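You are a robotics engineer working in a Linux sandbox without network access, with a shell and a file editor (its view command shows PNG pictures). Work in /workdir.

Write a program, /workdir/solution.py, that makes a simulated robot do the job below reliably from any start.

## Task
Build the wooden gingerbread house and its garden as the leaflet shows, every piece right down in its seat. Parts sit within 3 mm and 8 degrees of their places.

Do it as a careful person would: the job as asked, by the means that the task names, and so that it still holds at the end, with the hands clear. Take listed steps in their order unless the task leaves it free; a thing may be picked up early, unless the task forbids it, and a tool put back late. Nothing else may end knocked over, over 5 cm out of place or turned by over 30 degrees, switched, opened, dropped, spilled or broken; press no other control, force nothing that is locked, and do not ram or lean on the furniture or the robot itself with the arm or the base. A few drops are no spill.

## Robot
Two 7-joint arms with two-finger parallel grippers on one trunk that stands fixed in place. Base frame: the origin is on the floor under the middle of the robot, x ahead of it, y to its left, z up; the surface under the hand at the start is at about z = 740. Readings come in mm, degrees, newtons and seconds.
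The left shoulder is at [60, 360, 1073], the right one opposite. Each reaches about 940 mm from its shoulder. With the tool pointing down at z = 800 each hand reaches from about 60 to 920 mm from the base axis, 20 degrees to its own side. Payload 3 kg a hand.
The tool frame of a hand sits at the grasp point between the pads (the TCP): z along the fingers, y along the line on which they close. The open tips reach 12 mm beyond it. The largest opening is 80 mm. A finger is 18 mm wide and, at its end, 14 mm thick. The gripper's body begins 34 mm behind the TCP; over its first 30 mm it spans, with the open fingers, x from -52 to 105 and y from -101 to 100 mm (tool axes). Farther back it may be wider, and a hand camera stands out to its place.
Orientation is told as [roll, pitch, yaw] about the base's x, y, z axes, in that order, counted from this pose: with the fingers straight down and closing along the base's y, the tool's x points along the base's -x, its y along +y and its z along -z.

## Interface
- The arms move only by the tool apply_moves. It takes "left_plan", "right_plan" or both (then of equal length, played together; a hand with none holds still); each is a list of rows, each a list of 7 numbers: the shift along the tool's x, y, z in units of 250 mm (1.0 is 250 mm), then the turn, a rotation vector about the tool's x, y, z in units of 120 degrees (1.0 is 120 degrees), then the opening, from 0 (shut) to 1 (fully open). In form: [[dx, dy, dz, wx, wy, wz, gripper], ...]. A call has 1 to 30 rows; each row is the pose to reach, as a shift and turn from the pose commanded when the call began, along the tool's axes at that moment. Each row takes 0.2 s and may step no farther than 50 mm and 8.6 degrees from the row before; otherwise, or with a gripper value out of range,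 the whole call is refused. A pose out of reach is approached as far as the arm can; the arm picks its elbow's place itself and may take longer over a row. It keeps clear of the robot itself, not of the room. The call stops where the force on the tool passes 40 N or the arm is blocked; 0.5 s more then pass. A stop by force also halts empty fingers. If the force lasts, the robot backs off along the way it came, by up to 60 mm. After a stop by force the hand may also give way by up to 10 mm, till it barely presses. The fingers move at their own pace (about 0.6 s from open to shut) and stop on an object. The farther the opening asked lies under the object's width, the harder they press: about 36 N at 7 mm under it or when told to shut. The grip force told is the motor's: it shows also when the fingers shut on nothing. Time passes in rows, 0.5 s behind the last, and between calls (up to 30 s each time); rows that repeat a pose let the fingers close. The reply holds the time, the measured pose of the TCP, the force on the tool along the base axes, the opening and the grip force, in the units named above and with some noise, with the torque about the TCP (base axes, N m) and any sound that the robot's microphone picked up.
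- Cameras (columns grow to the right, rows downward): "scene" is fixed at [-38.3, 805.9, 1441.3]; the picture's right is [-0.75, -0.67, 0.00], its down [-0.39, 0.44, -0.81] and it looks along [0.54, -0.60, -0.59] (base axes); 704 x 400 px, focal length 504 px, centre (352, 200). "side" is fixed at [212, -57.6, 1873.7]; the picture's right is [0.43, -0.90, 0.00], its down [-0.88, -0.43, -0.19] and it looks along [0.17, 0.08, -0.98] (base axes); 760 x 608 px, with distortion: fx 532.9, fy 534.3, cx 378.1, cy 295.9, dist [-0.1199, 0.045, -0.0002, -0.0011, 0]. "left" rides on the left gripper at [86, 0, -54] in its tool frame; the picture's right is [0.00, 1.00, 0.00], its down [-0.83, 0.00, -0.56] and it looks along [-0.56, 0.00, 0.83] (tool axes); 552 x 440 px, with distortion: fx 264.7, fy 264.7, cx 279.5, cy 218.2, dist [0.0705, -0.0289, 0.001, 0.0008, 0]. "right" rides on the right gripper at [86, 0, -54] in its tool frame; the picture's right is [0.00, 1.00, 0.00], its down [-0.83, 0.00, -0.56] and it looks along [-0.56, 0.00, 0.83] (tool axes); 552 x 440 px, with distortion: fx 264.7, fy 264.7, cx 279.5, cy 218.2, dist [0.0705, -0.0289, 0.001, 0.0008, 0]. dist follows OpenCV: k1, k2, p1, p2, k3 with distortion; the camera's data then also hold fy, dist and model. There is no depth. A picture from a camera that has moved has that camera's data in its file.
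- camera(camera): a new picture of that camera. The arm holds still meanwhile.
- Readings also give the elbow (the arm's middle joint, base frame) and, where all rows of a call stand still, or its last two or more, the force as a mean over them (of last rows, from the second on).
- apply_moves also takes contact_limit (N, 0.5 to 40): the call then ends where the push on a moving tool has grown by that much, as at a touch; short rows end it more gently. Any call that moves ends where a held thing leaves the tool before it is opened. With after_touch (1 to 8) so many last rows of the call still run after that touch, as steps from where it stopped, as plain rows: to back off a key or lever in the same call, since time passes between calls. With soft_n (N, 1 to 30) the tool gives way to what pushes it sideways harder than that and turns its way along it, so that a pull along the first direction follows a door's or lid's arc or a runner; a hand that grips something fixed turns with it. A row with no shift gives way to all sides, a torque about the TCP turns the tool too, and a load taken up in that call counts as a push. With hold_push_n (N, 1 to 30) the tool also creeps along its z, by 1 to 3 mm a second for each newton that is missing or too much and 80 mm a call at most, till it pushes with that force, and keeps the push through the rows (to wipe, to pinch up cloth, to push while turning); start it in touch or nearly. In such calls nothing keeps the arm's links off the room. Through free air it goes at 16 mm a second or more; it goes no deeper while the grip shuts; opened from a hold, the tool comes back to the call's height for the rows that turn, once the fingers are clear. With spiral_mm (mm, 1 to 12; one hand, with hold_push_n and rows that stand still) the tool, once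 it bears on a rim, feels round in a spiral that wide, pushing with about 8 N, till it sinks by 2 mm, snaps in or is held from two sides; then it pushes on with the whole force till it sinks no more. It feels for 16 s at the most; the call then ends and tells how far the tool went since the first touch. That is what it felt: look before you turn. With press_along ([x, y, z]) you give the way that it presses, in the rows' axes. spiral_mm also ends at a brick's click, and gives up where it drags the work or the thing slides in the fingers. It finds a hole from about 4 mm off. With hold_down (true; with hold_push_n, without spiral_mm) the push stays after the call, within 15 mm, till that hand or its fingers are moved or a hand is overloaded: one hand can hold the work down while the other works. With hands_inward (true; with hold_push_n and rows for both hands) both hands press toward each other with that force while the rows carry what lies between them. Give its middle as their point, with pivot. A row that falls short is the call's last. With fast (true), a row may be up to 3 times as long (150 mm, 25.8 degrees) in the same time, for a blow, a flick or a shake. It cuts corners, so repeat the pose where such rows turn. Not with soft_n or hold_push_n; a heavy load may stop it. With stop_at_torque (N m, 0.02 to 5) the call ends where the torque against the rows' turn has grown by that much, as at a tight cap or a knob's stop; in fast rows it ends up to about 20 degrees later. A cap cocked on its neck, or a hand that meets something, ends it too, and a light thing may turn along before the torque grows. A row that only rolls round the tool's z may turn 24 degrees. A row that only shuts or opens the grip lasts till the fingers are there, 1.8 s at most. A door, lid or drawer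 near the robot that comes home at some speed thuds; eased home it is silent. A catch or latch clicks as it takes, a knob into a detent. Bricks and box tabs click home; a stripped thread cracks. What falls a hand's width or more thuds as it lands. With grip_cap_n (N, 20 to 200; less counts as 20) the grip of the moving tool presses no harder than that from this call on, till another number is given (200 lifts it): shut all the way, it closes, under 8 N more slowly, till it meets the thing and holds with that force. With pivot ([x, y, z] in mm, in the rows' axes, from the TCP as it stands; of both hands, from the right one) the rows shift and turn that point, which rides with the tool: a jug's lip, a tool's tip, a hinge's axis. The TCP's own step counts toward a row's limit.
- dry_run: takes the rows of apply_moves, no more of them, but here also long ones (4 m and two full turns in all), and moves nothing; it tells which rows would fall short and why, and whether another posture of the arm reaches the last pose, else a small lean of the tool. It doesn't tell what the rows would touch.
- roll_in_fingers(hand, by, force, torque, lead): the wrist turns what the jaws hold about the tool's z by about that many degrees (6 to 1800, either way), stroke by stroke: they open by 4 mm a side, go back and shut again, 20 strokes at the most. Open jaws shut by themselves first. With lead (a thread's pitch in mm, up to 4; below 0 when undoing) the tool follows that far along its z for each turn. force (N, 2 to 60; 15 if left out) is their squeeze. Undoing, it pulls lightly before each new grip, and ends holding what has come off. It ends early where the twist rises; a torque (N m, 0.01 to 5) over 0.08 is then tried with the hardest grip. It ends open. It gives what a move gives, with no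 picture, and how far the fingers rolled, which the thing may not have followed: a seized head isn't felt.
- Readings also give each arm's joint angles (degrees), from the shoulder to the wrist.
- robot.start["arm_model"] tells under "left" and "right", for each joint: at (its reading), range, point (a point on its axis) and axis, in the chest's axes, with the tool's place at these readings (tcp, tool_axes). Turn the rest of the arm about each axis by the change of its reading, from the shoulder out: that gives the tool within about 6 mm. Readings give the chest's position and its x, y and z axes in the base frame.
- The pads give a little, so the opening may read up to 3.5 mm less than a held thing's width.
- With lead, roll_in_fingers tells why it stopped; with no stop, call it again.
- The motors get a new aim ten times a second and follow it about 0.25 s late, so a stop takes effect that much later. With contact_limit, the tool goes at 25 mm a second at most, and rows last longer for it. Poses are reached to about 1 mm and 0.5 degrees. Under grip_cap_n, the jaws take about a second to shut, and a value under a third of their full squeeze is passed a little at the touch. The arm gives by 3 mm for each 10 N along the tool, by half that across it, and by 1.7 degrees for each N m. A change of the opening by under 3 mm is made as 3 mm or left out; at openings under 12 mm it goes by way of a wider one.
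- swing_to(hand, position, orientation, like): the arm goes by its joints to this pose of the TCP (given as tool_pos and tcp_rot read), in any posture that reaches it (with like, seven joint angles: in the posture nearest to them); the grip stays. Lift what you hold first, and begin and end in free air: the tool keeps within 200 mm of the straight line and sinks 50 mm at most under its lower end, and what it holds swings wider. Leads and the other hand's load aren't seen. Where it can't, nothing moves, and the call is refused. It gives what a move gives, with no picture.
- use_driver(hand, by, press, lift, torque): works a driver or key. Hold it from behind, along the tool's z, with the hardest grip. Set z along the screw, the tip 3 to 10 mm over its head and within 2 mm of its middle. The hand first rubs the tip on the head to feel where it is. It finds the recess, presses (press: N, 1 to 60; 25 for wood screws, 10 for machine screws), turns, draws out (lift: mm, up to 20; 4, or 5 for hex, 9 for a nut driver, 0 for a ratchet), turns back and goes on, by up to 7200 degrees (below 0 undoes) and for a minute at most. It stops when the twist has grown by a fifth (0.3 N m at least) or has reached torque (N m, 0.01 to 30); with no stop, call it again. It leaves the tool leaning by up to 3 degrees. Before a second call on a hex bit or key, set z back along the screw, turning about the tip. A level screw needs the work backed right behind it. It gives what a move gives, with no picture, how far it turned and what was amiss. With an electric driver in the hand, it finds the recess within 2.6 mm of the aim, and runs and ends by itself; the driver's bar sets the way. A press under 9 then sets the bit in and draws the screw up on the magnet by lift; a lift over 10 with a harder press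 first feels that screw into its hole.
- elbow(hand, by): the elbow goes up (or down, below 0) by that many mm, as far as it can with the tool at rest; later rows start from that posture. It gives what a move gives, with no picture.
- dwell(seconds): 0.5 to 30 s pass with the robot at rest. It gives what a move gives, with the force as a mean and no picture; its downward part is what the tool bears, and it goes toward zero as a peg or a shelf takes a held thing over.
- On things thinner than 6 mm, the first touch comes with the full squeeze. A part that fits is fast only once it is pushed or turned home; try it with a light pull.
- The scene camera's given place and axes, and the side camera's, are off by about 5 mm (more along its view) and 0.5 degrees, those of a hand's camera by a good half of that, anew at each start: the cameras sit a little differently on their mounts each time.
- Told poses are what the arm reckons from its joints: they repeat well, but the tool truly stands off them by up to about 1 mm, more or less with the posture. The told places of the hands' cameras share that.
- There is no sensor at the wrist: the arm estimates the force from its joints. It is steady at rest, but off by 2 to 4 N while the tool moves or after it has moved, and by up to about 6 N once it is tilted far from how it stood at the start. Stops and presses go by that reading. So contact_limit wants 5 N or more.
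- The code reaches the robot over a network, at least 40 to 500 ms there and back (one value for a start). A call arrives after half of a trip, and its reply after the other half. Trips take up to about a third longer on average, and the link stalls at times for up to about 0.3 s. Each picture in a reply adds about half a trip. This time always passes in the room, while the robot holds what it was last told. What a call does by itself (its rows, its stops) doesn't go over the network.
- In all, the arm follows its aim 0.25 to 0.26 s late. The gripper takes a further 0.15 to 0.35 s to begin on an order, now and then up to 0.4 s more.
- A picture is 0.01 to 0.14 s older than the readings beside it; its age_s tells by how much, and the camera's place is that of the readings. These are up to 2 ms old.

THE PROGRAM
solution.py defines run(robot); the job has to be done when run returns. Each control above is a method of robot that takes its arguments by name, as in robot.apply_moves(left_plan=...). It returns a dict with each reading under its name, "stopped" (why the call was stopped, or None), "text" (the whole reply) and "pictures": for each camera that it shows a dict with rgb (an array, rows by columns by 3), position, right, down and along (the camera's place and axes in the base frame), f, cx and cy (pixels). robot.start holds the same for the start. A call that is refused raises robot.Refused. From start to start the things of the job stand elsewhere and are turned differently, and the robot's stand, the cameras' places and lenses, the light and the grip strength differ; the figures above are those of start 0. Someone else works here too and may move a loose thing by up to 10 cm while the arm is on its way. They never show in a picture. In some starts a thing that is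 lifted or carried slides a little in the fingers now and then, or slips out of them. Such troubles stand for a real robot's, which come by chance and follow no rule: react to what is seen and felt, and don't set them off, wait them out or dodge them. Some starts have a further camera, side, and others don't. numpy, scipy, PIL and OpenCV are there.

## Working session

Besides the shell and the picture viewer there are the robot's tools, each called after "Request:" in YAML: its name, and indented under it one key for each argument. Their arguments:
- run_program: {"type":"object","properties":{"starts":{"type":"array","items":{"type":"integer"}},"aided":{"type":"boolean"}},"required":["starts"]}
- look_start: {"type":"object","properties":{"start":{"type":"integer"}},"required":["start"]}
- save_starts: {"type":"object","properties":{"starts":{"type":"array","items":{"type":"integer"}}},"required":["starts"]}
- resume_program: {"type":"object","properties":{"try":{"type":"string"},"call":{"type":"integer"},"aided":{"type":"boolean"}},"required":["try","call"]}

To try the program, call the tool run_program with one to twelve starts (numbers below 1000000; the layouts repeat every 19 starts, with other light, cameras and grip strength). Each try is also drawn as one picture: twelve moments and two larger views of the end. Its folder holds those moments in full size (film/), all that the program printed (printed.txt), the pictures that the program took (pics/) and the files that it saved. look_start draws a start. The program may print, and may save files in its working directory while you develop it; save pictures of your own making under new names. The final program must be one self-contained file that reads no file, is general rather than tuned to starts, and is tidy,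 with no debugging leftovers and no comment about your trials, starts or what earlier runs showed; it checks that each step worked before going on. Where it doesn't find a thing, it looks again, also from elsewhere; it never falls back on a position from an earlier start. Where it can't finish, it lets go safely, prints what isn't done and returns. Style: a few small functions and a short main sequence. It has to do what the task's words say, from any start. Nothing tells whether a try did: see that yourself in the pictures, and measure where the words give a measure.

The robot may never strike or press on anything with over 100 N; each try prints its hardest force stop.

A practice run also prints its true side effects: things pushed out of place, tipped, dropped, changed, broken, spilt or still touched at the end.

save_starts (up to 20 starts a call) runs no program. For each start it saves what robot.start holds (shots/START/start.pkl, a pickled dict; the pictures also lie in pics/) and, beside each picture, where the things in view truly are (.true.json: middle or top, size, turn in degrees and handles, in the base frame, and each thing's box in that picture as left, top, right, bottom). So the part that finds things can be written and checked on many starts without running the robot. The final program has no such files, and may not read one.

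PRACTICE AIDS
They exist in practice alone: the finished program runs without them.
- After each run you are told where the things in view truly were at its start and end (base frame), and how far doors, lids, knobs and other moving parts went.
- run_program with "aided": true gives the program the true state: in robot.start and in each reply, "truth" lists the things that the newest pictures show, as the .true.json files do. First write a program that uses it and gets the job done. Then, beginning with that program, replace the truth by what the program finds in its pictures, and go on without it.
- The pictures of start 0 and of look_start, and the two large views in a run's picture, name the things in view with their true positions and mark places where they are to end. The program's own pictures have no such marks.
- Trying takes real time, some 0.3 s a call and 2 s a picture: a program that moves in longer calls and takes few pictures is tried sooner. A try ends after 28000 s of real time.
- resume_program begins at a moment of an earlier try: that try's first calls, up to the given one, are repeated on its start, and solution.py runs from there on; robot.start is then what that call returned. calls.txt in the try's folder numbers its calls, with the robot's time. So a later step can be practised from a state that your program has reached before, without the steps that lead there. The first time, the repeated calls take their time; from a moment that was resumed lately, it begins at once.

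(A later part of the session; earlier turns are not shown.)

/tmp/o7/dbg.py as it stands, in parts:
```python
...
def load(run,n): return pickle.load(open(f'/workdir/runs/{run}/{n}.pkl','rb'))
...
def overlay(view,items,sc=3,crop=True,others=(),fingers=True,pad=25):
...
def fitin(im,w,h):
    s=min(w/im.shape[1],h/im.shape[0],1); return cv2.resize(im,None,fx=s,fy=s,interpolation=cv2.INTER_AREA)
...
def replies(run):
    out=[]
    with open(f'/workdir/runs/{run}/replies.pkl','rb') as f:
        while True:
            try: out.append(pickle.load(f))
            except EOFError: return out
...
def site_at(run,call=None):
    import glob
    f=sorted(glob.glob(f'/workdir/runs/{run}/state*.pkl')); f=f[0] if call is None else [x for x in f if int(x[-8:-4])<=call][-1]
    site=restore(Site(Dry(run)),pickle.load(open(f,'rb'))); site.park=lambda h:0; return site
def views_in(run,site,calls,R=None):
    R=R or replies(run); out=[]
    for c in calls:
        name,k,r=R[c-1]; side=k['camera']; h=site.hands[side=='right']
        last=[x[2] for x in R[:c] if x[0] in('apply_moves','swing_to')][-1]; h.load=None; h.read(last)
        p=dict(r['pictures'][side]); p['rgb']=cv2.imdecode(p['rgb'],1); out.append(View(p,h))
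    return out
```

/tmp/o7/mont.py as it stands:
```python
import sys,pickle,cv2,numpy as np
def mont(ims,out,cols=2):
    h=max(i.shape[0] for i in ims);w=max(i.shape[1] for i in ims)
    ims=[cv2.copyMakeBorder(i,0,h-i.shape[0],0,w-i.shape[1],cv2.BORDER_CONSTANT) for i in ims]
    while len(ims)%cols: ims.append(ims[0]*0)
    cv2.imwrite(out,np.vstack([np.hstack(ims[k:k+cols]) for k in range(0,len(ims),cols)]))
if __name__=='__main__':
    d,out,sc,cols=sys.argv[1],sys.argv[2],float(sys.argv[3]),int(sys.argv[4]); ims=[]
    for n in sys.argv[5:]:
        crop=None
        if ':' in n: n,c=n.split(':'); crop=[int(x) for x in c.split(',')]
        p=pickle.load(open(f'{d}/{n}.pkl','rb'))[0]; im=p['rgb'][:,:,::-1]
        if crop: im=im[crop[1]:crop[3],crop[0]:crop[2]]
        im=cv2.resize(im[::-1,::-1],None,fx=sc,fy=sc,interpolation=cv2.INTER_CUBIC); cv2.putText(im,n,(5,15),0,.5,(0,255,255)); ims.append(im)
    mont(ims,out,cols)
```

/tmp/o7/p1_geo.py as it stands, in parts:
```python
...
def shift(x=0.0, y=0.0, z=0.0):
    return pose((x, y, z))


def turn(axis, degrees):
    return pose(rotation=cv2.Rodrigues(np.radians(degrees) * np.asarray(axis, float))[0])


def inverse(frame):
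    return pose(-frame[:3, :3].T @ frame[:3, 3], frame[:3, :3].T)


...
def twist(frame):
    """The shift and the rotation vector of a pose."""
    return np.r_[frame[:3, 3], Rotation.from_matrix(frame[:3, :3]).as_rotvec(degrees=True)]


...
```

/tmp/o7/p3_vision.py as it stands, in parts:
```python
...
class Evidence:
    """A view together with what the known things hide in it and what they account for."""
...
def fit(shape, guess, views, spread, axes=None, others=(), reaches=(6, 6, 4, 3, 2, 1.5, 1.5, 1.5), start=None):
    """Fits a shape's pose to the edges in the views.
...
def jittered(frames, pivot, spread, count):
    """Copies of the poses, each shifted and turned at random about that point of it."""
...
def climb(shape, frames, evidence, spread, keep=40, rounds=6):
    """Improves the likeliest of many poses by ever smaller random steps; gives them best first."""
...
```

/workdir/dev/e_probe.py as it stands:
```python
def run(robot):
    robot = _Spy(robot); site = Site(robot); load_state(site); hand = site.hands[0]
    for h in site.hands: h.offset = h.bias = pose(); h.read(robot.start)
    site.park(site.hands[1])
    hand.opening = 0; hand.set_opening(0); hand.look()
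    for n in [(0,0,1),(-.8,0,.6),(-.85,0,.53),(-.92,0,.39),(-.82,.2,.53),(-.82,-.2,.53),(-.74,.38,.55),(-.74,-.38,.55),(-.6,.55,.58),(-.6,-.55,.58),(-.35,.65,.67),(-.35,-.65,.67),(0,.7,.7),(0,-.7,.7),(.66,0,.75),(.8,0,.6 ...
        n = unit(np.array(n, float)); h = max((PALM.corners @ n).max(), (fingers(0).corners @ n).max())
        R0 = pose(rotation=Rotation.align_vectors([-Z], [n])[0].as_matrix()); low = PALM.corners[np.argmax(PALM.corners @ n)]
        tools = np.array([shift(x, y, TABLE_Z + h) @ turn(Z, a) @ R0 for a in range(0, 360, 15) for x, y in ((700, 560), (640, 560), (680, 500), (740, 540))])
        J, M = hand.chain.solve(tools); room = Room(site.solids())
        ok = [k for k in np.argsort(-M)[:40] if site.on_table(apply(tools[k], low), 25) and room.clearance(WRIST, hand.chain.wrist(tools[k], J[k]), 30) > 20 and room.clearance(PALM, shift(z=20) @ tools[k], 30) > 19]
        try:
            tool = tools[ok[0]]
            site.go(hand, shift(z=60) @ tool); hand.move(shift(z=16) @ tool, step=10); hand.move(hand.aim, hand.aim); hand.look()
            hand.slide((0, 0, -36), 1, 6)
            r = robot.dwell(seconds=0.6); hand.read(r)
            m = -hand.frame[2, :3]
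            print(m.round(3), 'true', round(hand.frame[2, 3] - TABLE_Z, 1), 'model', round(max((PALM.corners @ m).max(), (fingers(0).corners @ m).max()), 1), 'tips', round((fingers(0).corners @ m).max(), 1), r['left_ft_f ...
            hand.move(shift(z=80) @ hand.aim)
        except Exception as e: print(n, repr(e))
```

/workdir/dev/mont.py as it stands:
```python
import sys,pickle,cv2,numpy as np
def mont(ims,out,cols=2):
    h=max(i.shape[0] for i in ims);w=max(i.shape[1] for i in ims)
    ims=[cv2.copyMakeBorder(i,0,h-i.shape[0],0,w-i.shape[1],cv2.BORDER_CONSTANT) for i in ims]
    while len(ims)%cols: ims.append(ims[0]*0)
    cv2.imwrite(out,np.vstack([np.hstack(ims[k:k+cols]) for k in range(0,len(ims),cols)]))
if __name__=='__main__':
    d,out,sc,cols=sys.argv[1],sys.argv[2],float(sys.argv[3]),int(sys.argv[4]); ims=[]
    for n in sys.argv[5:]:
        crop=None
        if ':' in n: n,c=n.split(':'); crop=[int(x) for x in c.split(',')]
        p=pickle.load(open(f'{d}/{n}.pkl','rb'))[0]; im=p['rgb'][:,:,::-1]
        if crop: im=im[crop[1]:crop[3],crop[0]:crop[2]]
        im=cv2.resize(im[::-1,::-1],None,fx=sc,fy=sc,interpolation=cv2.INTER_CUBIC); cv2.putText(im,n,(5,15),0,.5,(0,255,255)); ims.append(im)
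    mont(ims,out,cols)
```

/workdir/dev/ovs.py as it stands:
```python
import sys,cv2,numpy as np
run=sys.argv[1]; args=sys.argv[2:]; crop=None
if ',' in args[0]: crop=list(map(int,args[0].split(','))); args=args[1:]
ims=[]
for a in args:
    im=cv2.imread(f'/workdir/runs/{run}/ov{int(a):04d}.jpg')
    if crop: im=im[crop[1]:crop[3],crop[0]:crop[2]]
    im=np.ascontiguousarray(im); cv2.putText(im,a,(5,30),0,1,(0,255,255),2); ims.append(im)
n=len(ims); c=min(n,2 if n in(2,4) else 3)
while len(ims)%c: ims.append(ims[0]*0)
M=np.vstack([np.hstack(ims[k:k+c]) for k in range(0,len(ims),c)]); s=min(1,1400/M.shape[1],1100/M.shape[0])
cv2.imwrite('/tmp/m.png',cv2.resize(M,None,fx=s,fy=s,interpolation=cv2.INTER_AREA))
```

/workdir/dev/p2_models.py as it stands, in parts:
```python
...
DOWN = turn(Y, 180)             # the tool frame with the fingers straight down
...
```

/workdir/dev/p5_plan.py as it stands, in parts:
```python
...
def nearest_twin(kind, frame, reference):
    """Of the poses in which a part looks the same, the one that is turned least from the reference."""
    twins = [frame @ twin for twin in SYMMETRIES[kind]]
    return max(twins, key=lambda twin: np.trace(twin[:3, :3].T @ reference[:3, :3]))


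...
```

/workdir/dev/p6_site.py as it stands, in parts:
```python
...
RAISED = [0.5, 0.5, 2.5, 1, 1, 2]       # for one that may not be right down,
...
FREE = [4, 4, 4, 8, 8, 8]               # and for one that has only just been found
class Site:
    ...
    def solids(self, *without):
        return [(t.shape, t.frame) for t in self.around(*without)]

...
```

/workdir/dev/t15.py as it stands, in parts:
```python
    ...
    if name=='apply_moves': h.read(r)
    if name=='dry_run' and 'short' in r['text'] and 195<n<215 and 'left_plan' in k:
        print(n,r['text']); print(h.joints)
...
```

View /workdir/runs/035_start54/film.png

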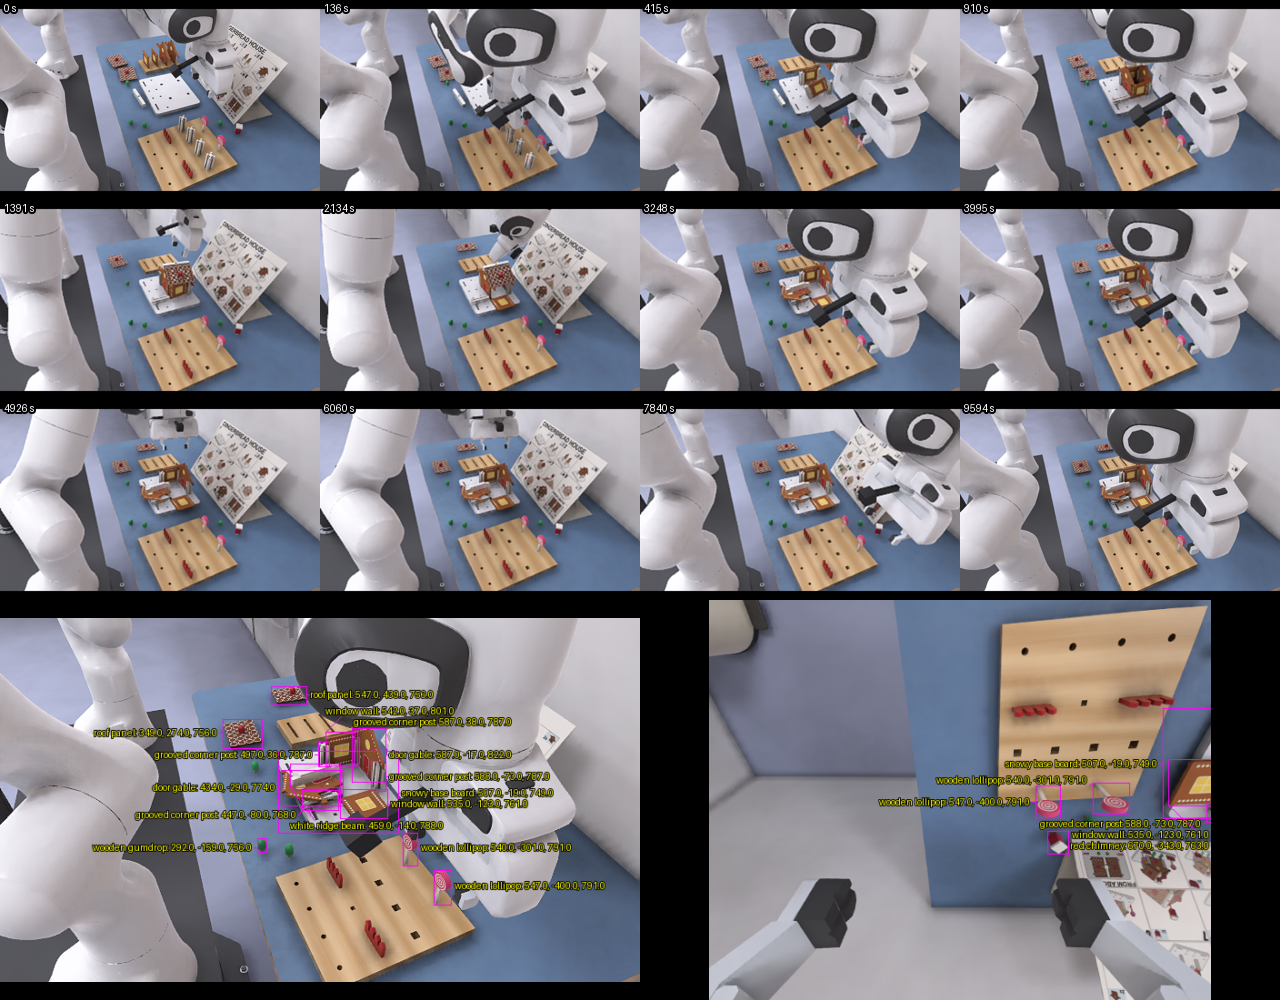

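```bash
cd /workdir/dev; cat > /tmp/s.py <<'EOF'
from dbg import *
import itertools
def replies(run,n=470):
    out=[]
    with open(f'/workdir/runs/{run}/replies.pkl','rb') as f:
        for _ in range(n): out.append(pickle.load(f))
    return out
R=replies('035_start54')
for n,(name,k,r) in enumerate(R,1):
    if 246<=n<=266 or 216<=n<=222:
        rows=k.get('left_plan',[])
        print(n,name,len(rows),{x:y for x,y in k.items() if not x.endswith('_plan')},r.get('t'),r.get('left_tool_pos'),r.get('left_tcp_rot'),'F',r.get('left_ft_force'),'T',r.get('left_wrist_torque'),'w',r.get('left_width'),r.get('left_joint angles'),(r.get('stopped') or '')[:60])
EOF
PYTHONPATH=. python /tmp/s.py; python ovs.py 035_start54 85 87 89 90 92 94
```

```text
Traceback (most recent call last):
  File "/tmp/s.py", line 1, in <module>
    from dbg import *
  File "/workdir/dev/dbg.py", line 7, in <module>
    if os.path.exists(f'/workdir/dev/{f}.py'): exec(compile(open(f'/workdir/dev/{f}.py').read(),f'/workdir/dev/{f}.py','exec'))
                                               ~~~~^^^^^^^^^^^^^^^^^^^^^^^^^^^^^^^^^^^^^^^^^^^^^^^^^^^^^^^^^^^^^^^^^^^^^^^^^^^^
  File "/workdir/dev/p1_geo.py", line 12, in <module>
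    import cv2
ModuleNotFoundError: No module named 'cv2'
```

View /tmp/m.png

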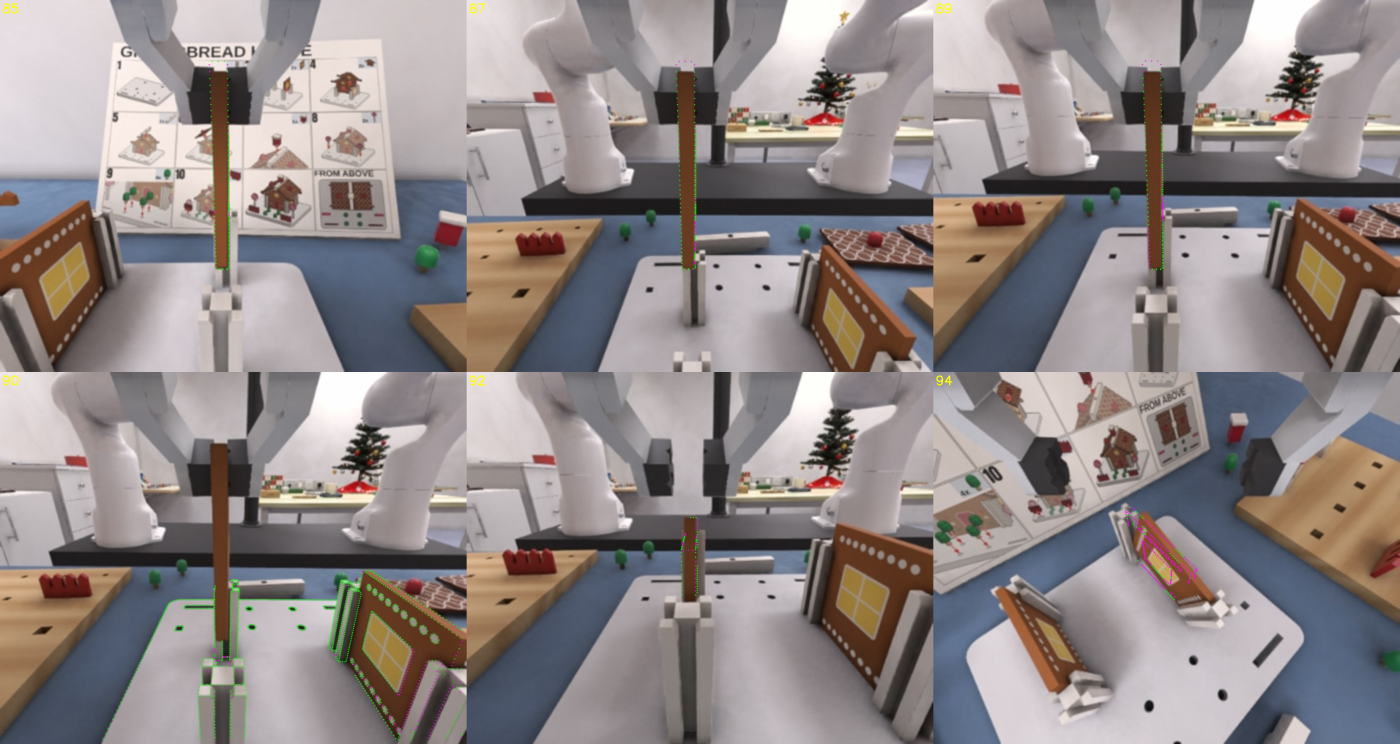

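```bash
cd /workdir/dev; cp /tmp/s.py t73.py; python t73.py; grep -n "load wall" ../runs/035_start54/log.txt | head; python - <<'EOF'
import cv2,glob
fs=sorted(glob.glob('/workdir/runs/035_start54/pics/*left.png'))[:1]; print(fs)
import os; print(sorted(os.listdir('/workdir/runs/035_start54/pics'))[100:130])
EOF
```

```text
216 camera 0 {'camera': 'left'} None None None F None T None w None None 
217 apply_moves 1 {} 301.8 [516.0, 35.2, 916.7] [-0.2, 35.3, -179.4] F [-0.6, -1.1, 0.0] T [0.05, -0.03, 0.35] w 5.4 [22.0, 11.4, 12.6, 133.8, -78.6, 22.2, -73.8] 
218 apply_moves 2 {'contact_limit': 9} 302.8 [515.7, 35.3, 912.0] [-0.2, 35.3, -179.4] F [-0.1, 1.8, -0.8] T [-0.29, -0.09, 0.18] w 5.4 [22.1, 12.0, 12.5, 133.7, -79.8, 22.1, -72.6] 
219 apply_moves 7 {'contact_limit': 9} 304.7 [515.7, 35.8, 902.4] [-0.2, 35.3, -179.4] F [1.6, -0.9, 1.5] T [-0.08, 0.19, 0.39] w 5.4 [22.4, 13.4, 12.1, 133.2, -82.2, 22.1, -70.4] 
220 apply_moves 12 {'contact_limit': 9} 307.7 [515.1, 35.1, 842.4] [-0.3, 35.3, -179.4] F [1.2, 0.4, 0.5] T [-0.2, 0.11, 0.28] w 5.4 [23.9, 22.1, 10.6, 129.5, -95.2, 22.8, -57.3] 
221 apply_moves 10 {'contact_limit': 9} 309.8 [515.4, 35.6, 838.1] [-0.2, 35.3, -179.4] F [-0.3, 0.0, 1.9] T [-0.01, 0.14, 0.26] w 5.4 [23.9, 22.8, 10.5, 129.2, -96.2, 22.8, -56.4] stopped in row 7 (left hand): the force on the tool changed 
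222 apply_moves 2 {} 310.9 [515.4, 35.6, 838.0] [-0.2, 35.3, -179.4] F [0.0, 0.0, 1.4] T [-0.01, 0.1, 0.27] w 14.6 [23.9, 22.8, 10.5, 129.2, -96.1, 22.8, -56.4] 
246 camera 0 {'camera': 'left'} None None None F None T None w None None 
247 dry_run 12 {} None None None F None T None w None None 
248 dry_run 24 {} None None None F None T None w None None 
249 apply_moves 22 {} 348.4 [546.5, -94.9, 950.7] [-17.8, -0.5, -122.9] F [0.0, 1.1, 0.4] T [-0.3, -0.04, 0.09] w 5.4 [50.3, 39.4, -11.4, 76.8, 10.1, 82.2, -85.5] 
250 apply_moves 17 {} 352.4 [562.5, -74.5, 960.2] [0.5, -35.3, -179.7] F [-2.3, -0.5, -0.1] T [-0.29, -0.42, -0.02] w 5.4 [33.2, 48.3, 2.1, 61.3, 18.6, 99.6, -146.2] 
251 dry_run 9 {} None None None F None T None w None None 
252 camera 0 {'camera': 'left'} None None None F None T None w None None 
253 apply_moves 3 {} 354.1 [564.2, -74.4, 917.5] [-0.2, -35.1, -179.3] F [-1.1, 0.5, -0.4] T [-0.32, -0.08, 0.13] w 5.4 [33.2, 51.0, 2.3, 62.6, 17.8, 95.7, -147.1] 
254 camera 0 {'camera': 'left'} None None None F None T None w None None 
255 apply_moves 1 {} 355.8 [564.5, -73.5, 913.7] [0.4, -35.3, -179.6] F [-1.4, 1.3, 0.8] T [-0.4, -0.15, 0.25] w 5.4 [32.9, 51.1, 2.5, 63.1, 18.0, 95.2, -147.6] 
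256 apply_moves 2 {'contact_limit': 9} 356.8 [564.3, -73.5, 908.1] [0.4, -35.4, -179.6] F [-0.1, 0.0, 1.1] T [-0.24, -0.02, 0.2] w 5.4 [32.9, 51.5, 2.5, 63.2, 18.0, 94.8, -147.7] 
257 apply_moves 6 {'contact_limit': 9} 358.6 [565.3, -74.1, 901.7] [0.7, -35.4, -179.8] F [-0.7, 0.3, 6.6] T [-0.39, 0.19, 0.22] w 5.4 [32.7, 52.2, 2.7, 62.9, 18.0, 94.3, -148.0] 
258 apply_moves 13 {'contact_limit': 9} 360.5 [568.7, -73.0, 881.8] [0.8, -35.4, -179.6] F [0.2, -0.5, 2.3] T [-0.24, -0.13, 0.23] w 5.4 [32.3, 54.1, 3.1, 62.6, 17.7, 92.7, -148.4] stopped in row 7 (left hand): the force on the tool changed 
259 apply_moves 5 {'hold_push_n': 10, 'press_along': [0.5796420964330985, -0.011656712644035434, 0.8147878012660575]} 362.1 [569.3, -72.4, 876.8] [0.9, -35.7, -179.6] F [-0.5, 0.2, 6.4] T [-0.27, -0.16, 0.37] w 5.4 [32.1, 54.7, 3.3, 62.3, 17.8, 92.7, -148.5] 
260 apply_moves 8 {'contact_limit': 9} 364.2 [571.1, -72.3, 839.0] [1.0, -35.6, -179.6] F [3.2, 1.1, 4.7] T [-0.35, 0.13, 0.15] w 5.7 [31.9, 58.2, 3.6, 61.6, 17.3, 89.8, -149.3] 
261 apply_moves 10 {'contact_limit': 9} 366.9 [569.3, -72.4, 822.7] [0.9, -35.4, -179.6] F [0.2, -0.5, 2.7] T [-0.18, -0.15, 0.22] w 5.4 [32.0, 59.3, 3.7, 62.0, 17.1, 88.2, -149.6] 
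262 apply_moves 2 {} 368.3 [569.0, -72.5, 822.5] [0.8, -35.4, -179.6] F [-1.3, -0.2, 1.5] T [-0.21, -0.33, 0.24] w 13.5 [32.1, 59.2, 3.7, 62.2, 17.0, 88.1, -149.6] 
263 apply_moves 3 {'contact_limit': 15} 369.5 [569.1, -72.3, 836.9] [0.8, -35.3, -179.6] F [-1.3, 1.3, -0.4] T [-0.38, -0.2, 0.05] w 13.5 [31.9, 57.8, 3.9, 62.7, 16.9, 89.0, -149.2] 
264 apply_moves 3 {} 370.7 [569.0, -73.0, 883.5] [0.9, -35.3, -179.6] F [-3.4, 0.1, 1.2] T [-0.14, -0.51, 0.0] w 13.5 [31.4, 53.9, 4.6, 62.8, 16.6, 92.5, -147.9] 
265 camera 0 {'camera': 'left'} None None None F None T None w None None 
266 dry_run 24 {} None None None F None T None w None None 
96:299s c214 p45 load wall [-0.19 -0.32 -0.02 -0.05 -0.08  0.02] 0.9 still 0.9  #71
98:301s c216 p46 load wall [-0.2  -0.29  0.07 -0.01 -0.1   0.01] 0.9 still 0.9  #73
112:339s c244 p50 load wall [-0.06 -0.21 -0.08  0.05 -0.08 -0.  ] 0.88 still 0.88  #83
114:341s c246 p51 load wall [ 2.13 -0.32 -4.87  0.22  0.04 -0.44] 0.84 MOVED 0.72  #85
117:352s c252 p52 load wall [-0.02 -0.08  0.07 -0.15  0.02  0.3 ] 0.88 still 0.88  #87
119:354s c254 p53 load wall [ 0.02 -0.01 -0.05  0.15  0.08 -0.01] 0.82 still 0.82  #89
['/workdir/runs/035_start54/pics/000_left.png']
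['1082_right.json', '1082_right.png', '1085_right.json', '1085_right.png', '108_left.json', '108_left.png', '1091_right.json', '1091_right.png', '1093_right.json', '1093_right.png', '1100_right.json', '1100_right.png', '1105_right.json', '1105_right.png', '1107_right.json', '1107_right.png', '110_left.json', '110_left.png', '1112_right.json', '1112_right.png', '1117_right.json', '1117_right.png', '1121_right.json', '1121_right.png', '1124_right.json', '1124_right.png', '1127_right.json', '1127_right.png', '1130_right.json', '1130_right.png']
```

```bash
cd /workdir/dev; cat > t74.py <<'EOF'
from dbg import *
def replies(run,n=470):
    out=[]
    with open(f'/workdir/runs/{run}/replies.pkl','rb') as f:
        for _ in range(n): out.append(pickle.load(f))
    return out
run='035_start54'; R=replies(run); pickle.dump(R,open('/tmp/R54.pkl','wb'))
site=site_at(run,246); 
print([ (t.kind,t.carrier.side) for t in site.things if t.carrier in site.hands])
part=[t for t in site.things if t.carrier in site.hands][0]
V=views_in(run,site,[244,246,252,254],R)
hold=inverse(shift(-26,0,81)@turn(Y,-35)@DOWN); shape=part.shape
print(twist(inverse(hold)@part.local))
ims=[]
for v in V:
    ims.append(fitin(overlay(v,[(shape,v.tool@hold)],3,True,pad=30),350,800))
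H_=max(i.shape[0] for i in ims); cv2.imwrite('/tmp/m.png',np.hstack([np.pad(i,((0,H_-i.shape[0]),(0,4),(0,0))) for i in ims]))
# the wall after release
site=site_at(run,284); w=[t for t in site.things if t.kind=='wall' and t.place in site.seats][-1]
calls=[c for c in range(265,285) if R[c-1][0]=='camera']; views=views_in(run,site,calls,R)
for t in [t for t in site.things if t.place in site.seats]:
    others=site.solids(t); ev=[Evidence(v,others) for v in views]; seat=nearest_twin(t.kind,t.place.frame,t.frame)
    fr=climb(t.shape,jittered(seat[None],t.shape.middle,[5,5,5,4,4,4],1500),ev,[1.5]*6,20,8)
    print(t.kind,round(fit(t.shape,seat,views,RAISED,others=others)[1],2),[(twist(inverse(seat)@g).round(1),round(float(s),2)) for g,s in (fit(t.shape,f,views,FREE,others=others) for f in fr[:2])])
EOF
OMP_NUM_THREADS=1 python t74.py
```

```text
[('wall', 'left')]
[-4.54 -0.82  2.93 -0.43  0.08  0.23]
post 0.84 [(array([ 0.3,  0.3, -0.2, -0. , -0.2,  0.2]), 0.84), (array([ 0.3,  0.4, -0.1,  0. , -0.2,  0.2]), 0.84)]
post 0.53 [(array([-0.2, -2.3,  1. ,  3.7,  0.4,  1.5]), 0.81), (array([ 0.1, -1.2,  1. ,  4.6,  0.2,  1.5]), 0.81)]
post 0.84 [(array([ 0.6, -0.1, -0.1, -0.2, -0.1, -0.1]), 0.84), (array([ 0.6, -0.1, -0.1, -0.2, -0.1, -0.1]), 0.85)]
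post 0.36 [(array([-1. , 16. ,  3.7, -7.3,  1.6, -0.1]), 0.62), (array([ 3.3,  8.2,  1.1, -8.1, -5.4,  1.4]), 0.34)]
wall 0.91 [(array([ 0.1, -0.2,  0. ,  0.1,  0. , -0. ]), 0.91), (array([-2.6, -3.9,  0.7, -2.7,  2.1, -0.9]), 0.5)]
wall 0.51 [(array([-5.1,  0.3,  5. ,  0.8, 16.6,  0.4]), 0.63), (array([-7.1,  0.2,  6.8,  0.7, 18.4,  0.3]), 0.69)]
```

View /tmp/m.png

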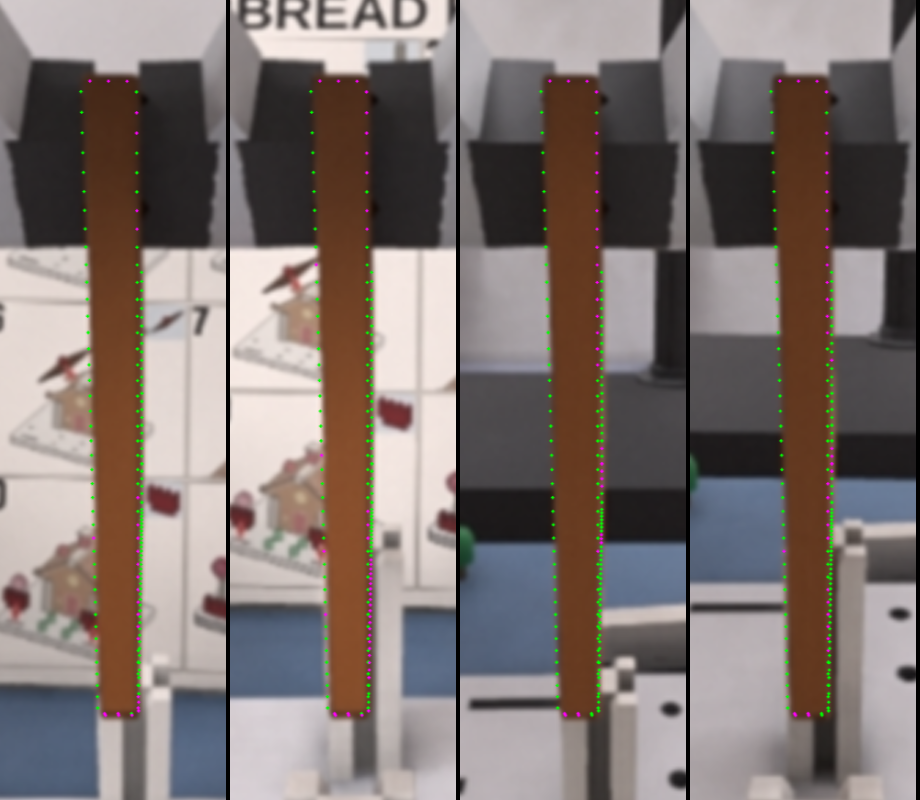

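```bash
cd /workdir/runs; for k in wall gable post beam roof chimney lollipop gumdrop fence; do echo -n "$k still: "; grep -h "load $k" 02[3-9]*/log.txt 030*/log.txt 035_start{55,38,39}/log.txt | grep still | sed -E 's/.*still ([0-9.]+).*/\1/' | sort -n | awk '{a[NR]=$1} END{print NR, a[1],a[2],a[3],a[4],a[5],a[6],"p10",a[int(NR/10)+1],"med",a[int(NR/2)]}'; done; for f in 02[0-9]*/log.txt 030*/log.txt 033*/log.txt 035_start{55,38,39}/log.txt; do awk -v f=${f%/log.txt} '/LEG/{leg=$7" "$8" "$9; pr=0} /felt/{pr=1} /MOVED/{sub(/#.*/,""); $2="";$3=""; m=f" "$0" |leg "leg" pr"pr; want=1} /pushed/&&want{print m " => " $6,$7,$8,$9,$10,$11; want=0}' $f; done | sed -E 's/ +/ /g' | cut -c1-200
```

```text
wall still: 97 0.66 0.66 0.75 0.79 0.81 0.81 p10 0.85 med 0.92
gable still: 90 0.83 0.84 0.85 0.85 0.86 0.86 p10 0.87 med 0.92
post still: 156 0.75 0.76 0.76 0.77 0.77 0.78 p10 0.83 med 0.89
beam still: 40 0.7 0.72 0.82 0.83 0.83 0.86 p10 0.83 med 0.95
roof still: 149 0.79 0.83 0.84 0.85 0.85 0.86 p10 0.87 med 0.93
chimney still: 55 0.67 0.69 0.69 0.69 0.7 0.7 p10 0.7 med 0.77
lollipop still: 95 0.59 0.62 0.64 0.71 0.71 0.71 p10 0.74 med 0.87
gumdrop still: 201 0.53 0.55 0.57 0.59 0.59 0.6 p10 0.68 med 0.79
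fence still: 76 0.65 0.66 0.69 0.7 0.71 0.71 p10 0.72 med 0.85
020_start7 699s load gable [-4.21 -0.19 -1.07 -1.06 7.72 -5.53] 0.72 MOVED 0.27 |leg 12.5 22 2 pr0 => True [ 0.22 -0.59 -0.31 0.23
022_start10 522s load wall [-1.68 -0.01 -1.92 -0.01 3.94 -0.03] 0.75 MOVED 0.48 |leg 22.2 79 2 pr1 => False [ 0.07 0.35 13.72 -0.18
022_start10 548s load wall [-1.65 -0.02 -1.64 -0.19 2.48 -0.12] 0.8 MOVED 0.52 |leg 22.2 79 2 pr1 => False [-0.13 -0.48 12.5 -0.05 0.03
023_start9 494s load wall [-5.03 -0. 2.6 1.43 -6.75 0.22] 0.78 MOVED 0.26 |leg 24.4 79 2 pr0 => True [-0.68 -0.61 -1.06 -0.02 0.02
023_start9 624s load wall [-5.03 -0.03 7.28 0.03 0.03 -0.03] 0.86 MOVED 0.45 |leg 5.5 6 0.25 pr0 => True [ 0.33 -0.07 -1.06 -0.09
023_start9 995s load gable [ 1.99 -0.37 0.63 0.09 0.24 0.17] 0.76 MOVED 0.27 |leg 14.2 14 2 pr0 => True [ 0.13 -1.08 -0.29 -0.05
026_start22 810s load lollipop [ 0.02 -0.05 1.43 -0.16 -0.23 0.02] 0.85 MOVED 0.84 |leg 0.2 10 0.25 pr0 => True [-0.08 -0.65 -0.91 -0.13 0.13
026_start24 808s load gumdrop [-1.98 -0.06 1.51 0.01 0.02 0.01] 0.7 MOVED 0.51 |leg 12.6 18 0.25 pr0 => True [ 0.19 -0.1 -3.94 0.05
026_start24 1332s load gumdrop [ 0.9 -0.1 -1.16 0.2 -3.01 -0.08] 0.64 MOVED 0.6 |leg 2.2 18 0.25 pr0 => False [ 0.16 -0.38 10.36 0.06
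026_start26 252s load post [-0.03 0.01 10.02 -0.06 0.06 0.05] 0.77 MOVED 0.61 |leg 0.0 20 0.25 pr0 => True [ 0.12 0.08 -0.41 -0.03
026_start26 618s load roof [ 0.16 -0.09 1.55 1.02 0.27 3.55] 0.8 MOVED 0.36 |leg 2.7 18 2 pr0 => True [-0.06 -0.44 -0.15 -0.01 -0.28
026_start26 1129s load gumdrop [-3.51 -0.02 2.51 0.01 -0.84 1.88] 0.6 MOVED 0.58 |leg 14.2 8 2 pr0 => True [-0.18 0.01 -0.18 0.03 0.17
027_start27 393s load gable [ 0.05 -0.09 9.23 -0.1 0.01 0.05] 0.86 MOVED 0.51 |leg 0.0 6 0.25 pr0 => True [ 0.37 -0.39 0.4 -0.31
027_start27 710s load lollipop [ 2.43 -0.01 4.91 -0.13 -3.43 0.1 ] 0.73 MOVED 0.52 |leg 0.7 10 0.25 pr0 => False [ 0.01 -0.55 10.76 0.
027_start27 784s load lollipop [ 2.26 -0.1 -5.77 0.06 -0.07 -0.09] 0.77 MOVED 0.58 |leg 0.9 10 0.25 pr1 => False [ 0.93 -0.49 11.11 -0.2
027_start27 828s load lollipop [ 1.33 0.02 -2.72 -0. -0.09 0. ] 0.76 MOVED 0.72 |leg 0.9 10 0.25 pr1 => False [ 0.94 -0.1 11.19 0.07
027_start27 901s load lollipop [ 3.54 0.05 -5.87 0.22 1.08 -0.14] 0.69 MOVED 0.53 |leg 0.9 10 0.25 pr1 => True [-0.26 -0.16 -0.37 0.03 0.1
028_start31 776s load chimney [-1.21 -0.07 1.53 -0.02 0.3 -0.03] 0.68 MOVED 0.64 |leg 0.0 24 0.25 pr0 => True [ 0.57 -1.23 -1.17 -0.33
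028_start33 673s load chimney [-0.78 0.07 0.53 0.27 3.84 0.11] 0.65 MOVED 0.55 |leg 1.9 24 0.25 pr0 => True [-0.92 -0.42 -0.82 0.01 -0.14
030_start35 1149s load gumdrop [ 1.23 0.02 -2.27 -0.03 0.1 0.02] 0.65 MOVED 0.62 |leg 10.1 18 0.25 pr1 => True [-0.92 -0.03 -0.34 -0.27 0.07
030_start37 245s load post [ 0.03 -0.14 19.06 0.65 0.32 -0.03] 0.74 MOVED 0.53 |leg 0.0 20 0.25 pr0 => False [ 1.06 0.17 1.92 -0.15
030_start37 566s load roof [ 0.11 0.12 1.51 -0.87 -1.96 -2.75] 0.8 MOVED 0.4 |leg 2.7 18 2 pr0 => True [ 0.01 1.08 0.53 -0.06
030_start50 148s load gumdrop [ 0.22 0.02 0.35 0.04 -3.02 0.01] 0.64 MOVED 0.63 |leg 0.0 18 0.25 pr0 => True [ 0.82 0.66 -0.65 0.19
033_start35 1459s load fence [ 6.77 0.03 14.68 0.03 -0.1 0.04] 0.71 MOVED 0.37 |leg 3.8 56 0.25 pr1 => True [-0.16 -0.12 -0.24 0.12 -0.01
035_start55 788s load gumdrop [-2.45 0.03 1.76 -0.01 0.02 -0.01] 0.7 MOVED 0.69 |leg 5.4 18 0.25 pr0 => True [ 0.39 -0.08 -3.76 0.21
035_start55 923s load gumdrop [-3.69 0.07 2.82 -0.02 0.06 -0.03] 0.71 MOVED 0.57 |leg 14.4 18 0.25 pr0 => True [ 0.06 0.06 -3.8 0.11
035_start38 624s load roof [-0.08 -0.1 0.69 0.9 -3.23 3.15] 0.81 MOVED 0.4 |leg 2.7 18 2 pr0 => True [-0.04 -0.47 1.57 -0.05 -0.13
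035_start38 774s load lollipop [ 1.25 -0.01 7.43 0.06 -0.02 0.01] 0.86 MOVED 0.7 |leg 0.2 10 0.25 pr0 => True [ 0.28 -1.2 0.64 0.06
035_start38 827s load gumdrop [-4.86 0. 3.44 -0. 0.01 0. ] 0.79 MOVED 0.48 |leg 13.7 18 0.25 pr0 => True [ 0.11 -0.05 -0.92 0.25
035_start38 1115s load gumdrop [-0.55 -0. 1.27 0.04 -3.44 -0. ] 0.66 MOVED 0.65 |leg 19.6 18 0.25 pr0 => True [ 0.03 -0.09 -1.43 -0.11
035_start38 1176s load gumdrop [-1.06 -0.08 1.61 0.01 0. 0.02] 0.63 MOVED 0.58 |leg 15.5 18 0.25 pr0 => True [-0.22 -0.04 -1.86 -0.13 -0.11
035_start39 1011s load gumdrop [ 1.42 0.01 -1.52 -0.01 -2.5 0. ] 0.72 MOVED 0.69 |leg 9.2 18 0.25 pr0 => True [-0.17 -0.31 -0.32 -0.11 -0.08
```

```bash
cd /workdir/runs; for k in wall gable post beam roof chimney lollipop gumdrop fence; do echo -n "$k left: "; grep -h " left $k" 02[3-9]*/log.txt 030*/log.txt 035_start{55,38,39}/log.txt | awk '{print $6"/"$7}' | sort -n | awk '{a[NR]=$1} END{print NR, a[1],a[2],a[3],a[4],a[5],a[6],"p10",a[int(NR/10)+1],"med",a[int(NR/2)]}'; done; grep -E "LEG|TROUBLE|stop apply|pushed|left " 035_start54/log.txt | awk '{t=$1; sub("s","",t); if (t+0>690 && t+0<4200) print}' | cut -c1-150 | sed -E 's/the force on the tool passed its limit.*//' | head -90; grep -E -B3 -A3 "stop apply" 035_start39/log.txt | cut -c1-250
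```

```text
wall left: 43 0.69/1 0.72/1 0.72/1 0.74/1 0.74/1 0.75/1 p10 0.74/1 med 0.81/1
gable left: 42 0.77/1 0.78/1 0.79/1 0.8/1 0.8/1 0.8/1 p10 0.8/1 med 0.83/1
post left: 76 0.71/1 0.72/1 0.73/1 0.78/1 0.78/1 0.78/1 p10 0.79/1 med 0.84/1
beam left: 19 0.69/6 0.84/1 0.88/1 0.89/1 0.89/1 0.9/1 p10 0.84/1 med 0.91/1
roof left: 38 0.76/1 0.81/1 0.83/1 0.83/1 0.84/1 0.85/1 p10 0.83/1 med 0.91/1
chimney left: 20 0.68/1 0.68/1 0.69/1 0.69/1 0.7/1 0.7/6 p10 0.69/1 med 0.73/1
lollipop left: 41 0.5/7 0.73/1 0.75/5 0.76/1 0.76/7 0.77/1 p10 0.76/7 med 0.84/1
gumdrop left: 88 0.53/5 0.56/1 0.59/6 0.6/1 0.6/1 0.66/1 p10 0.69/1 med 0.78/1
fence left: 38 0.7/1 0.7/1 0.72/1 0.73/5 0.74/1 0.74/1 p10 0.73/5 med 0.8/1
709s c488 p103 pushed gable False [ 2.06  1.71  3.5   0.24 -0.57  0.14] 
736s c512 p110 left gable 0.24 7 [-0.23  0.3   0.44  0.24  0.22  0.28] 
736s c512 p110 TROUBLE the gable did not stay in its place 
795s c551 p122 LEG gable right 8.1 6 0.25 [  0.   0. 108.   0.  -0.   0.] goal 
842s c575 p126 pushed gable False [ 0.45 -0.87  2.9  -0.27  0.1   0.08] 
870s c599 p133 left gable 0.4 7 [-1.09  1.92 -0.    1.09  0.87  0.48] 
879s c602 p133 LEG beam left 0.0 14 0.25 [ 0.  0. 13.  0. -0. 90.] goal 
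907s c624 p137 pushed beam False [-0.97 -0.77  6.11  0.46  0.22 -0.08] 
910s c629 p138 LEG beam left 0.1 14 0.25 [-0.31 -0.07 13.23 -5.58  5.27 89.87] goal 
922s c638 p140 pushed beam False [-0.72 -0.87  6.11  0.14  0.14 -0.02] 
925s c643 p141 LEG beam left 0.2 14 0.25 [ -0.31   0.27  13.21 -11.12  10.8   89.48] goal 
936s c652 p143 pushed beam False [ 0.35 -0.58  7.87 -0.52 -0.12 -0.03] 
943s c659 p144 pushed beam False [ 0.16 -0.69  7.7  -0.4  -0.22  0.06] 
952s c661 p144   stop apply_moves stopped in row 5 (left hand): it sank and bears again, or is held from two sides; the commanded pose is now the meas
981s c685 p151 left beam 0.89 7 [-1.29 -0.04  1.12  2.02  2.23 -0.61] 
997s c688 p151 LEG roof right 2.7 18 2 [  -2.46    0.     23.05  -23.63   -0.   -178.44] goal 
1037s c715 p156 pushed roof False [ 2.66 -0.51  3.66  0.07 -0.27 -0.08] 
1070s c741 p164 left roof 0.83 7 [ 1.31 -0.3   3.77  1.57  2.03 -3.63] 
1070s c741 p164 TROUBLE the roof did not stay in its place 
1139s c780 p176 LEG roof right 2.5 18 2 [ 4.41 -0.   24.06  0.   32.01 -0.  ] goal 
1188s c804 p181 pushed roof False [ 2.77 -0.57  3.66  0.14  0.09  0.17] 
1199s c813 p183 pushed roof False [ 3.76 -1.76  5.18 -0.21 -0.27  0.24] 
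1221s c820 p185 LEG roof right 1.4 18 2 [ 2.34  0.63 23.2  -3.66 23.43 11.29] goal 
1235s c830 p187 pushed roof False [ 2.68 -0.41  3.78  0.27  0.13 -0.08] 
1249s c840 p189 pushed roof False [ 2.54 -0.39  3.94  0.17 -0.27  0.14] 
1298s c867 p197 left roof 0.77 7 [ 0.49 -0.46  4.03  1.24  1.93 -3.07] 
1298s c867 p197 TROUBLE the roof did not stay in its place 
1395s c908 p209 LEG roof left 2.5 18 2 [   4.42    0.     24.05  -49.81    0.   -172.97] goal 
1426s c933 p214 pushed roof False [ 1.66  0.07  3.69  0.02  0.06 -0.22] 
1431s c939 p216 LEG roof left 0.5 18 2 [   3.39   -0.32   24.18  -59.39   -3.32 -166.03] goal 
1447s c948 p218 pushed roof False [ 1.71  0.41  7.7   0.08 -0.12  0.22] 
1459s c957 p220 pushed roof False [ 1.37 -0.14  6.91 -0.03  0.23 -0.06] 
1510s c985 p228 left roof 0.18 7 [-0.01 -0.   -0.   -0.   -0.01  0.01] 
1510s c985 p228 TROUBLE the roof did not stay in its place 
1584s c1026 p240 LEG roof right 4.2 18 2 [  -0.21    0.     23.53   60.15    0.   -169.65] goal 
1643s c1051 p245 pushed roof True [ 0.44  0.56  1.16 -0.36 -0.35 -0.06] 
1670s c1075 p253 left roof 0.61 7 [ 1.2   0.35  0.84 -0.43 -0.38  2.06] 
1670s c1076 p253 LEG roof right 2.7 18 2 [  -2.47    0.     23.05  -23.52    0.   -178.46] goal 
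1724s c1101 p258 pushed roof False [ 0.98  0.72  4.03 -0.17  0.02  0.05] 
1754s c1126 p266 left roof 0.92 7 [-0.12 -1.    3.11 -0.07  3.35  1.03] 
1754s c1126 p266 TROUBLE the roof did not stay in its place 
2014s c1241 p302 LEG roof left 2.2 18 2 [-3.11  0.   22.74  0.    8.78 -0.  ] spot 
2063s c1269 p306 LEG beam right 6.0 25 20.0 [ -0.95   2.71  22.74  16.4   20.74 -74.49] spot 
2078s c1281 p308 TROUBLE the fingers missed the beam 
2082s c1284 p308 LEG beam left 6.7 36 20.0 [ -1.37   2.09  21.49  12.97  22.74 -59.6 ] spot 
2108s c1298 p310   stop apply_moves stopped in row 3 (left hand): the held thing left the tool; the commanded pose is now the measured one [-2.7, 1.2,
2108s c1298 p310 TROUBLE the beam slipped out of the fingers 
2170s c1339 p322 LEG roof right 2.4 18 2 [-3.05  0.   22.77 -0.    9.36 -0.  ] spot 
2235s c1366 p326 LEG beam left 0.0 14 0.25 [ 0.  0. 13.  0. -0. 90.] goal 
2267s c1390 p330 pushed beam False [ 0.18 -1.    8.24 -0.09  0.14 -0.02] 
2275s c1397 p331 pushed beam False [-0.28 -0.67  7.9   0.08 -0.14  0.01] 
2325s c1424 p338 left beam 0.19 7 [-0.01  0.   -0.01 -0.01 -0.    0.  ] 
2325s c1424 p338 TROUBLE the beam did not stay in its place 
2558s c1558 p376   stop apply_moves stopped in row 19 (left hand): 
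2558s c1558 p376 TROUBLE the left hand was stopped on its way 
2559s c1559 p376   stop apply_moves stopped in row 1 (left hand): 
2737s c1658 p406   stop apply_moves stopped in row 21 (right hand): 
2737s c1658 p406 TROUBLE the right hand was stopped on its way 
2964s c1792 p444   stop apply_moves stopped in row 20 (right hand): 
2964s c1792 p444 TROUBLE the right hand was stopped on its way 
3184s c1917 p481   stop apply_moves stopped in row 20 (right hand): 
3184s c1917 p481 TROUBLE the right hand was stopped on its way 
3517s c2118 p539   stop apply_moves stopped in row 21 (left hand): 
3517s c2118 p539 TROUBLE the left hand was stopped on its way 
4096s c2469 p641   stop apply_moves stopped in row 19 (left hand): 
4096s c2469 p641 TROUBLE the left hand was stopped on its way 
1011s c650 p121 load gumdrop [ 1.42  0.01 -1.52 -0.01 -2.5   0.  ] 0.72 MOVED 0.69  #237
1011s c650 p121 follow tray [ 0.27  0.18  0.11 -0.03  0.01  0.05] 0.78  #238
1020s c655 p121 pushed gumdrop True [-0.17 -0.31 -0.32 -0.11 -0.08 -0.13] 
1021s c656 p121   stop apply_moves stopped in row 1 (right hand): the force on the tool passed its limit at 40 N (the readings are from after the stop); the commande [-0.6, -0.5, 0.0] 
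1024s c659 p122 follow tray [-0.18  0.01  0.12  0.06  0.01 -0.07] 0.74  #239
1024s c659 p122 refit gumdrop [ 0.37 -0.32 -0.56 -0.13  0.08  0.02] 0.85  #240
1024s c659 p122 left gumdrop 0.85 1 [ 0.37 -0.32 -0.   -0.13  0.08  0.02] 
```

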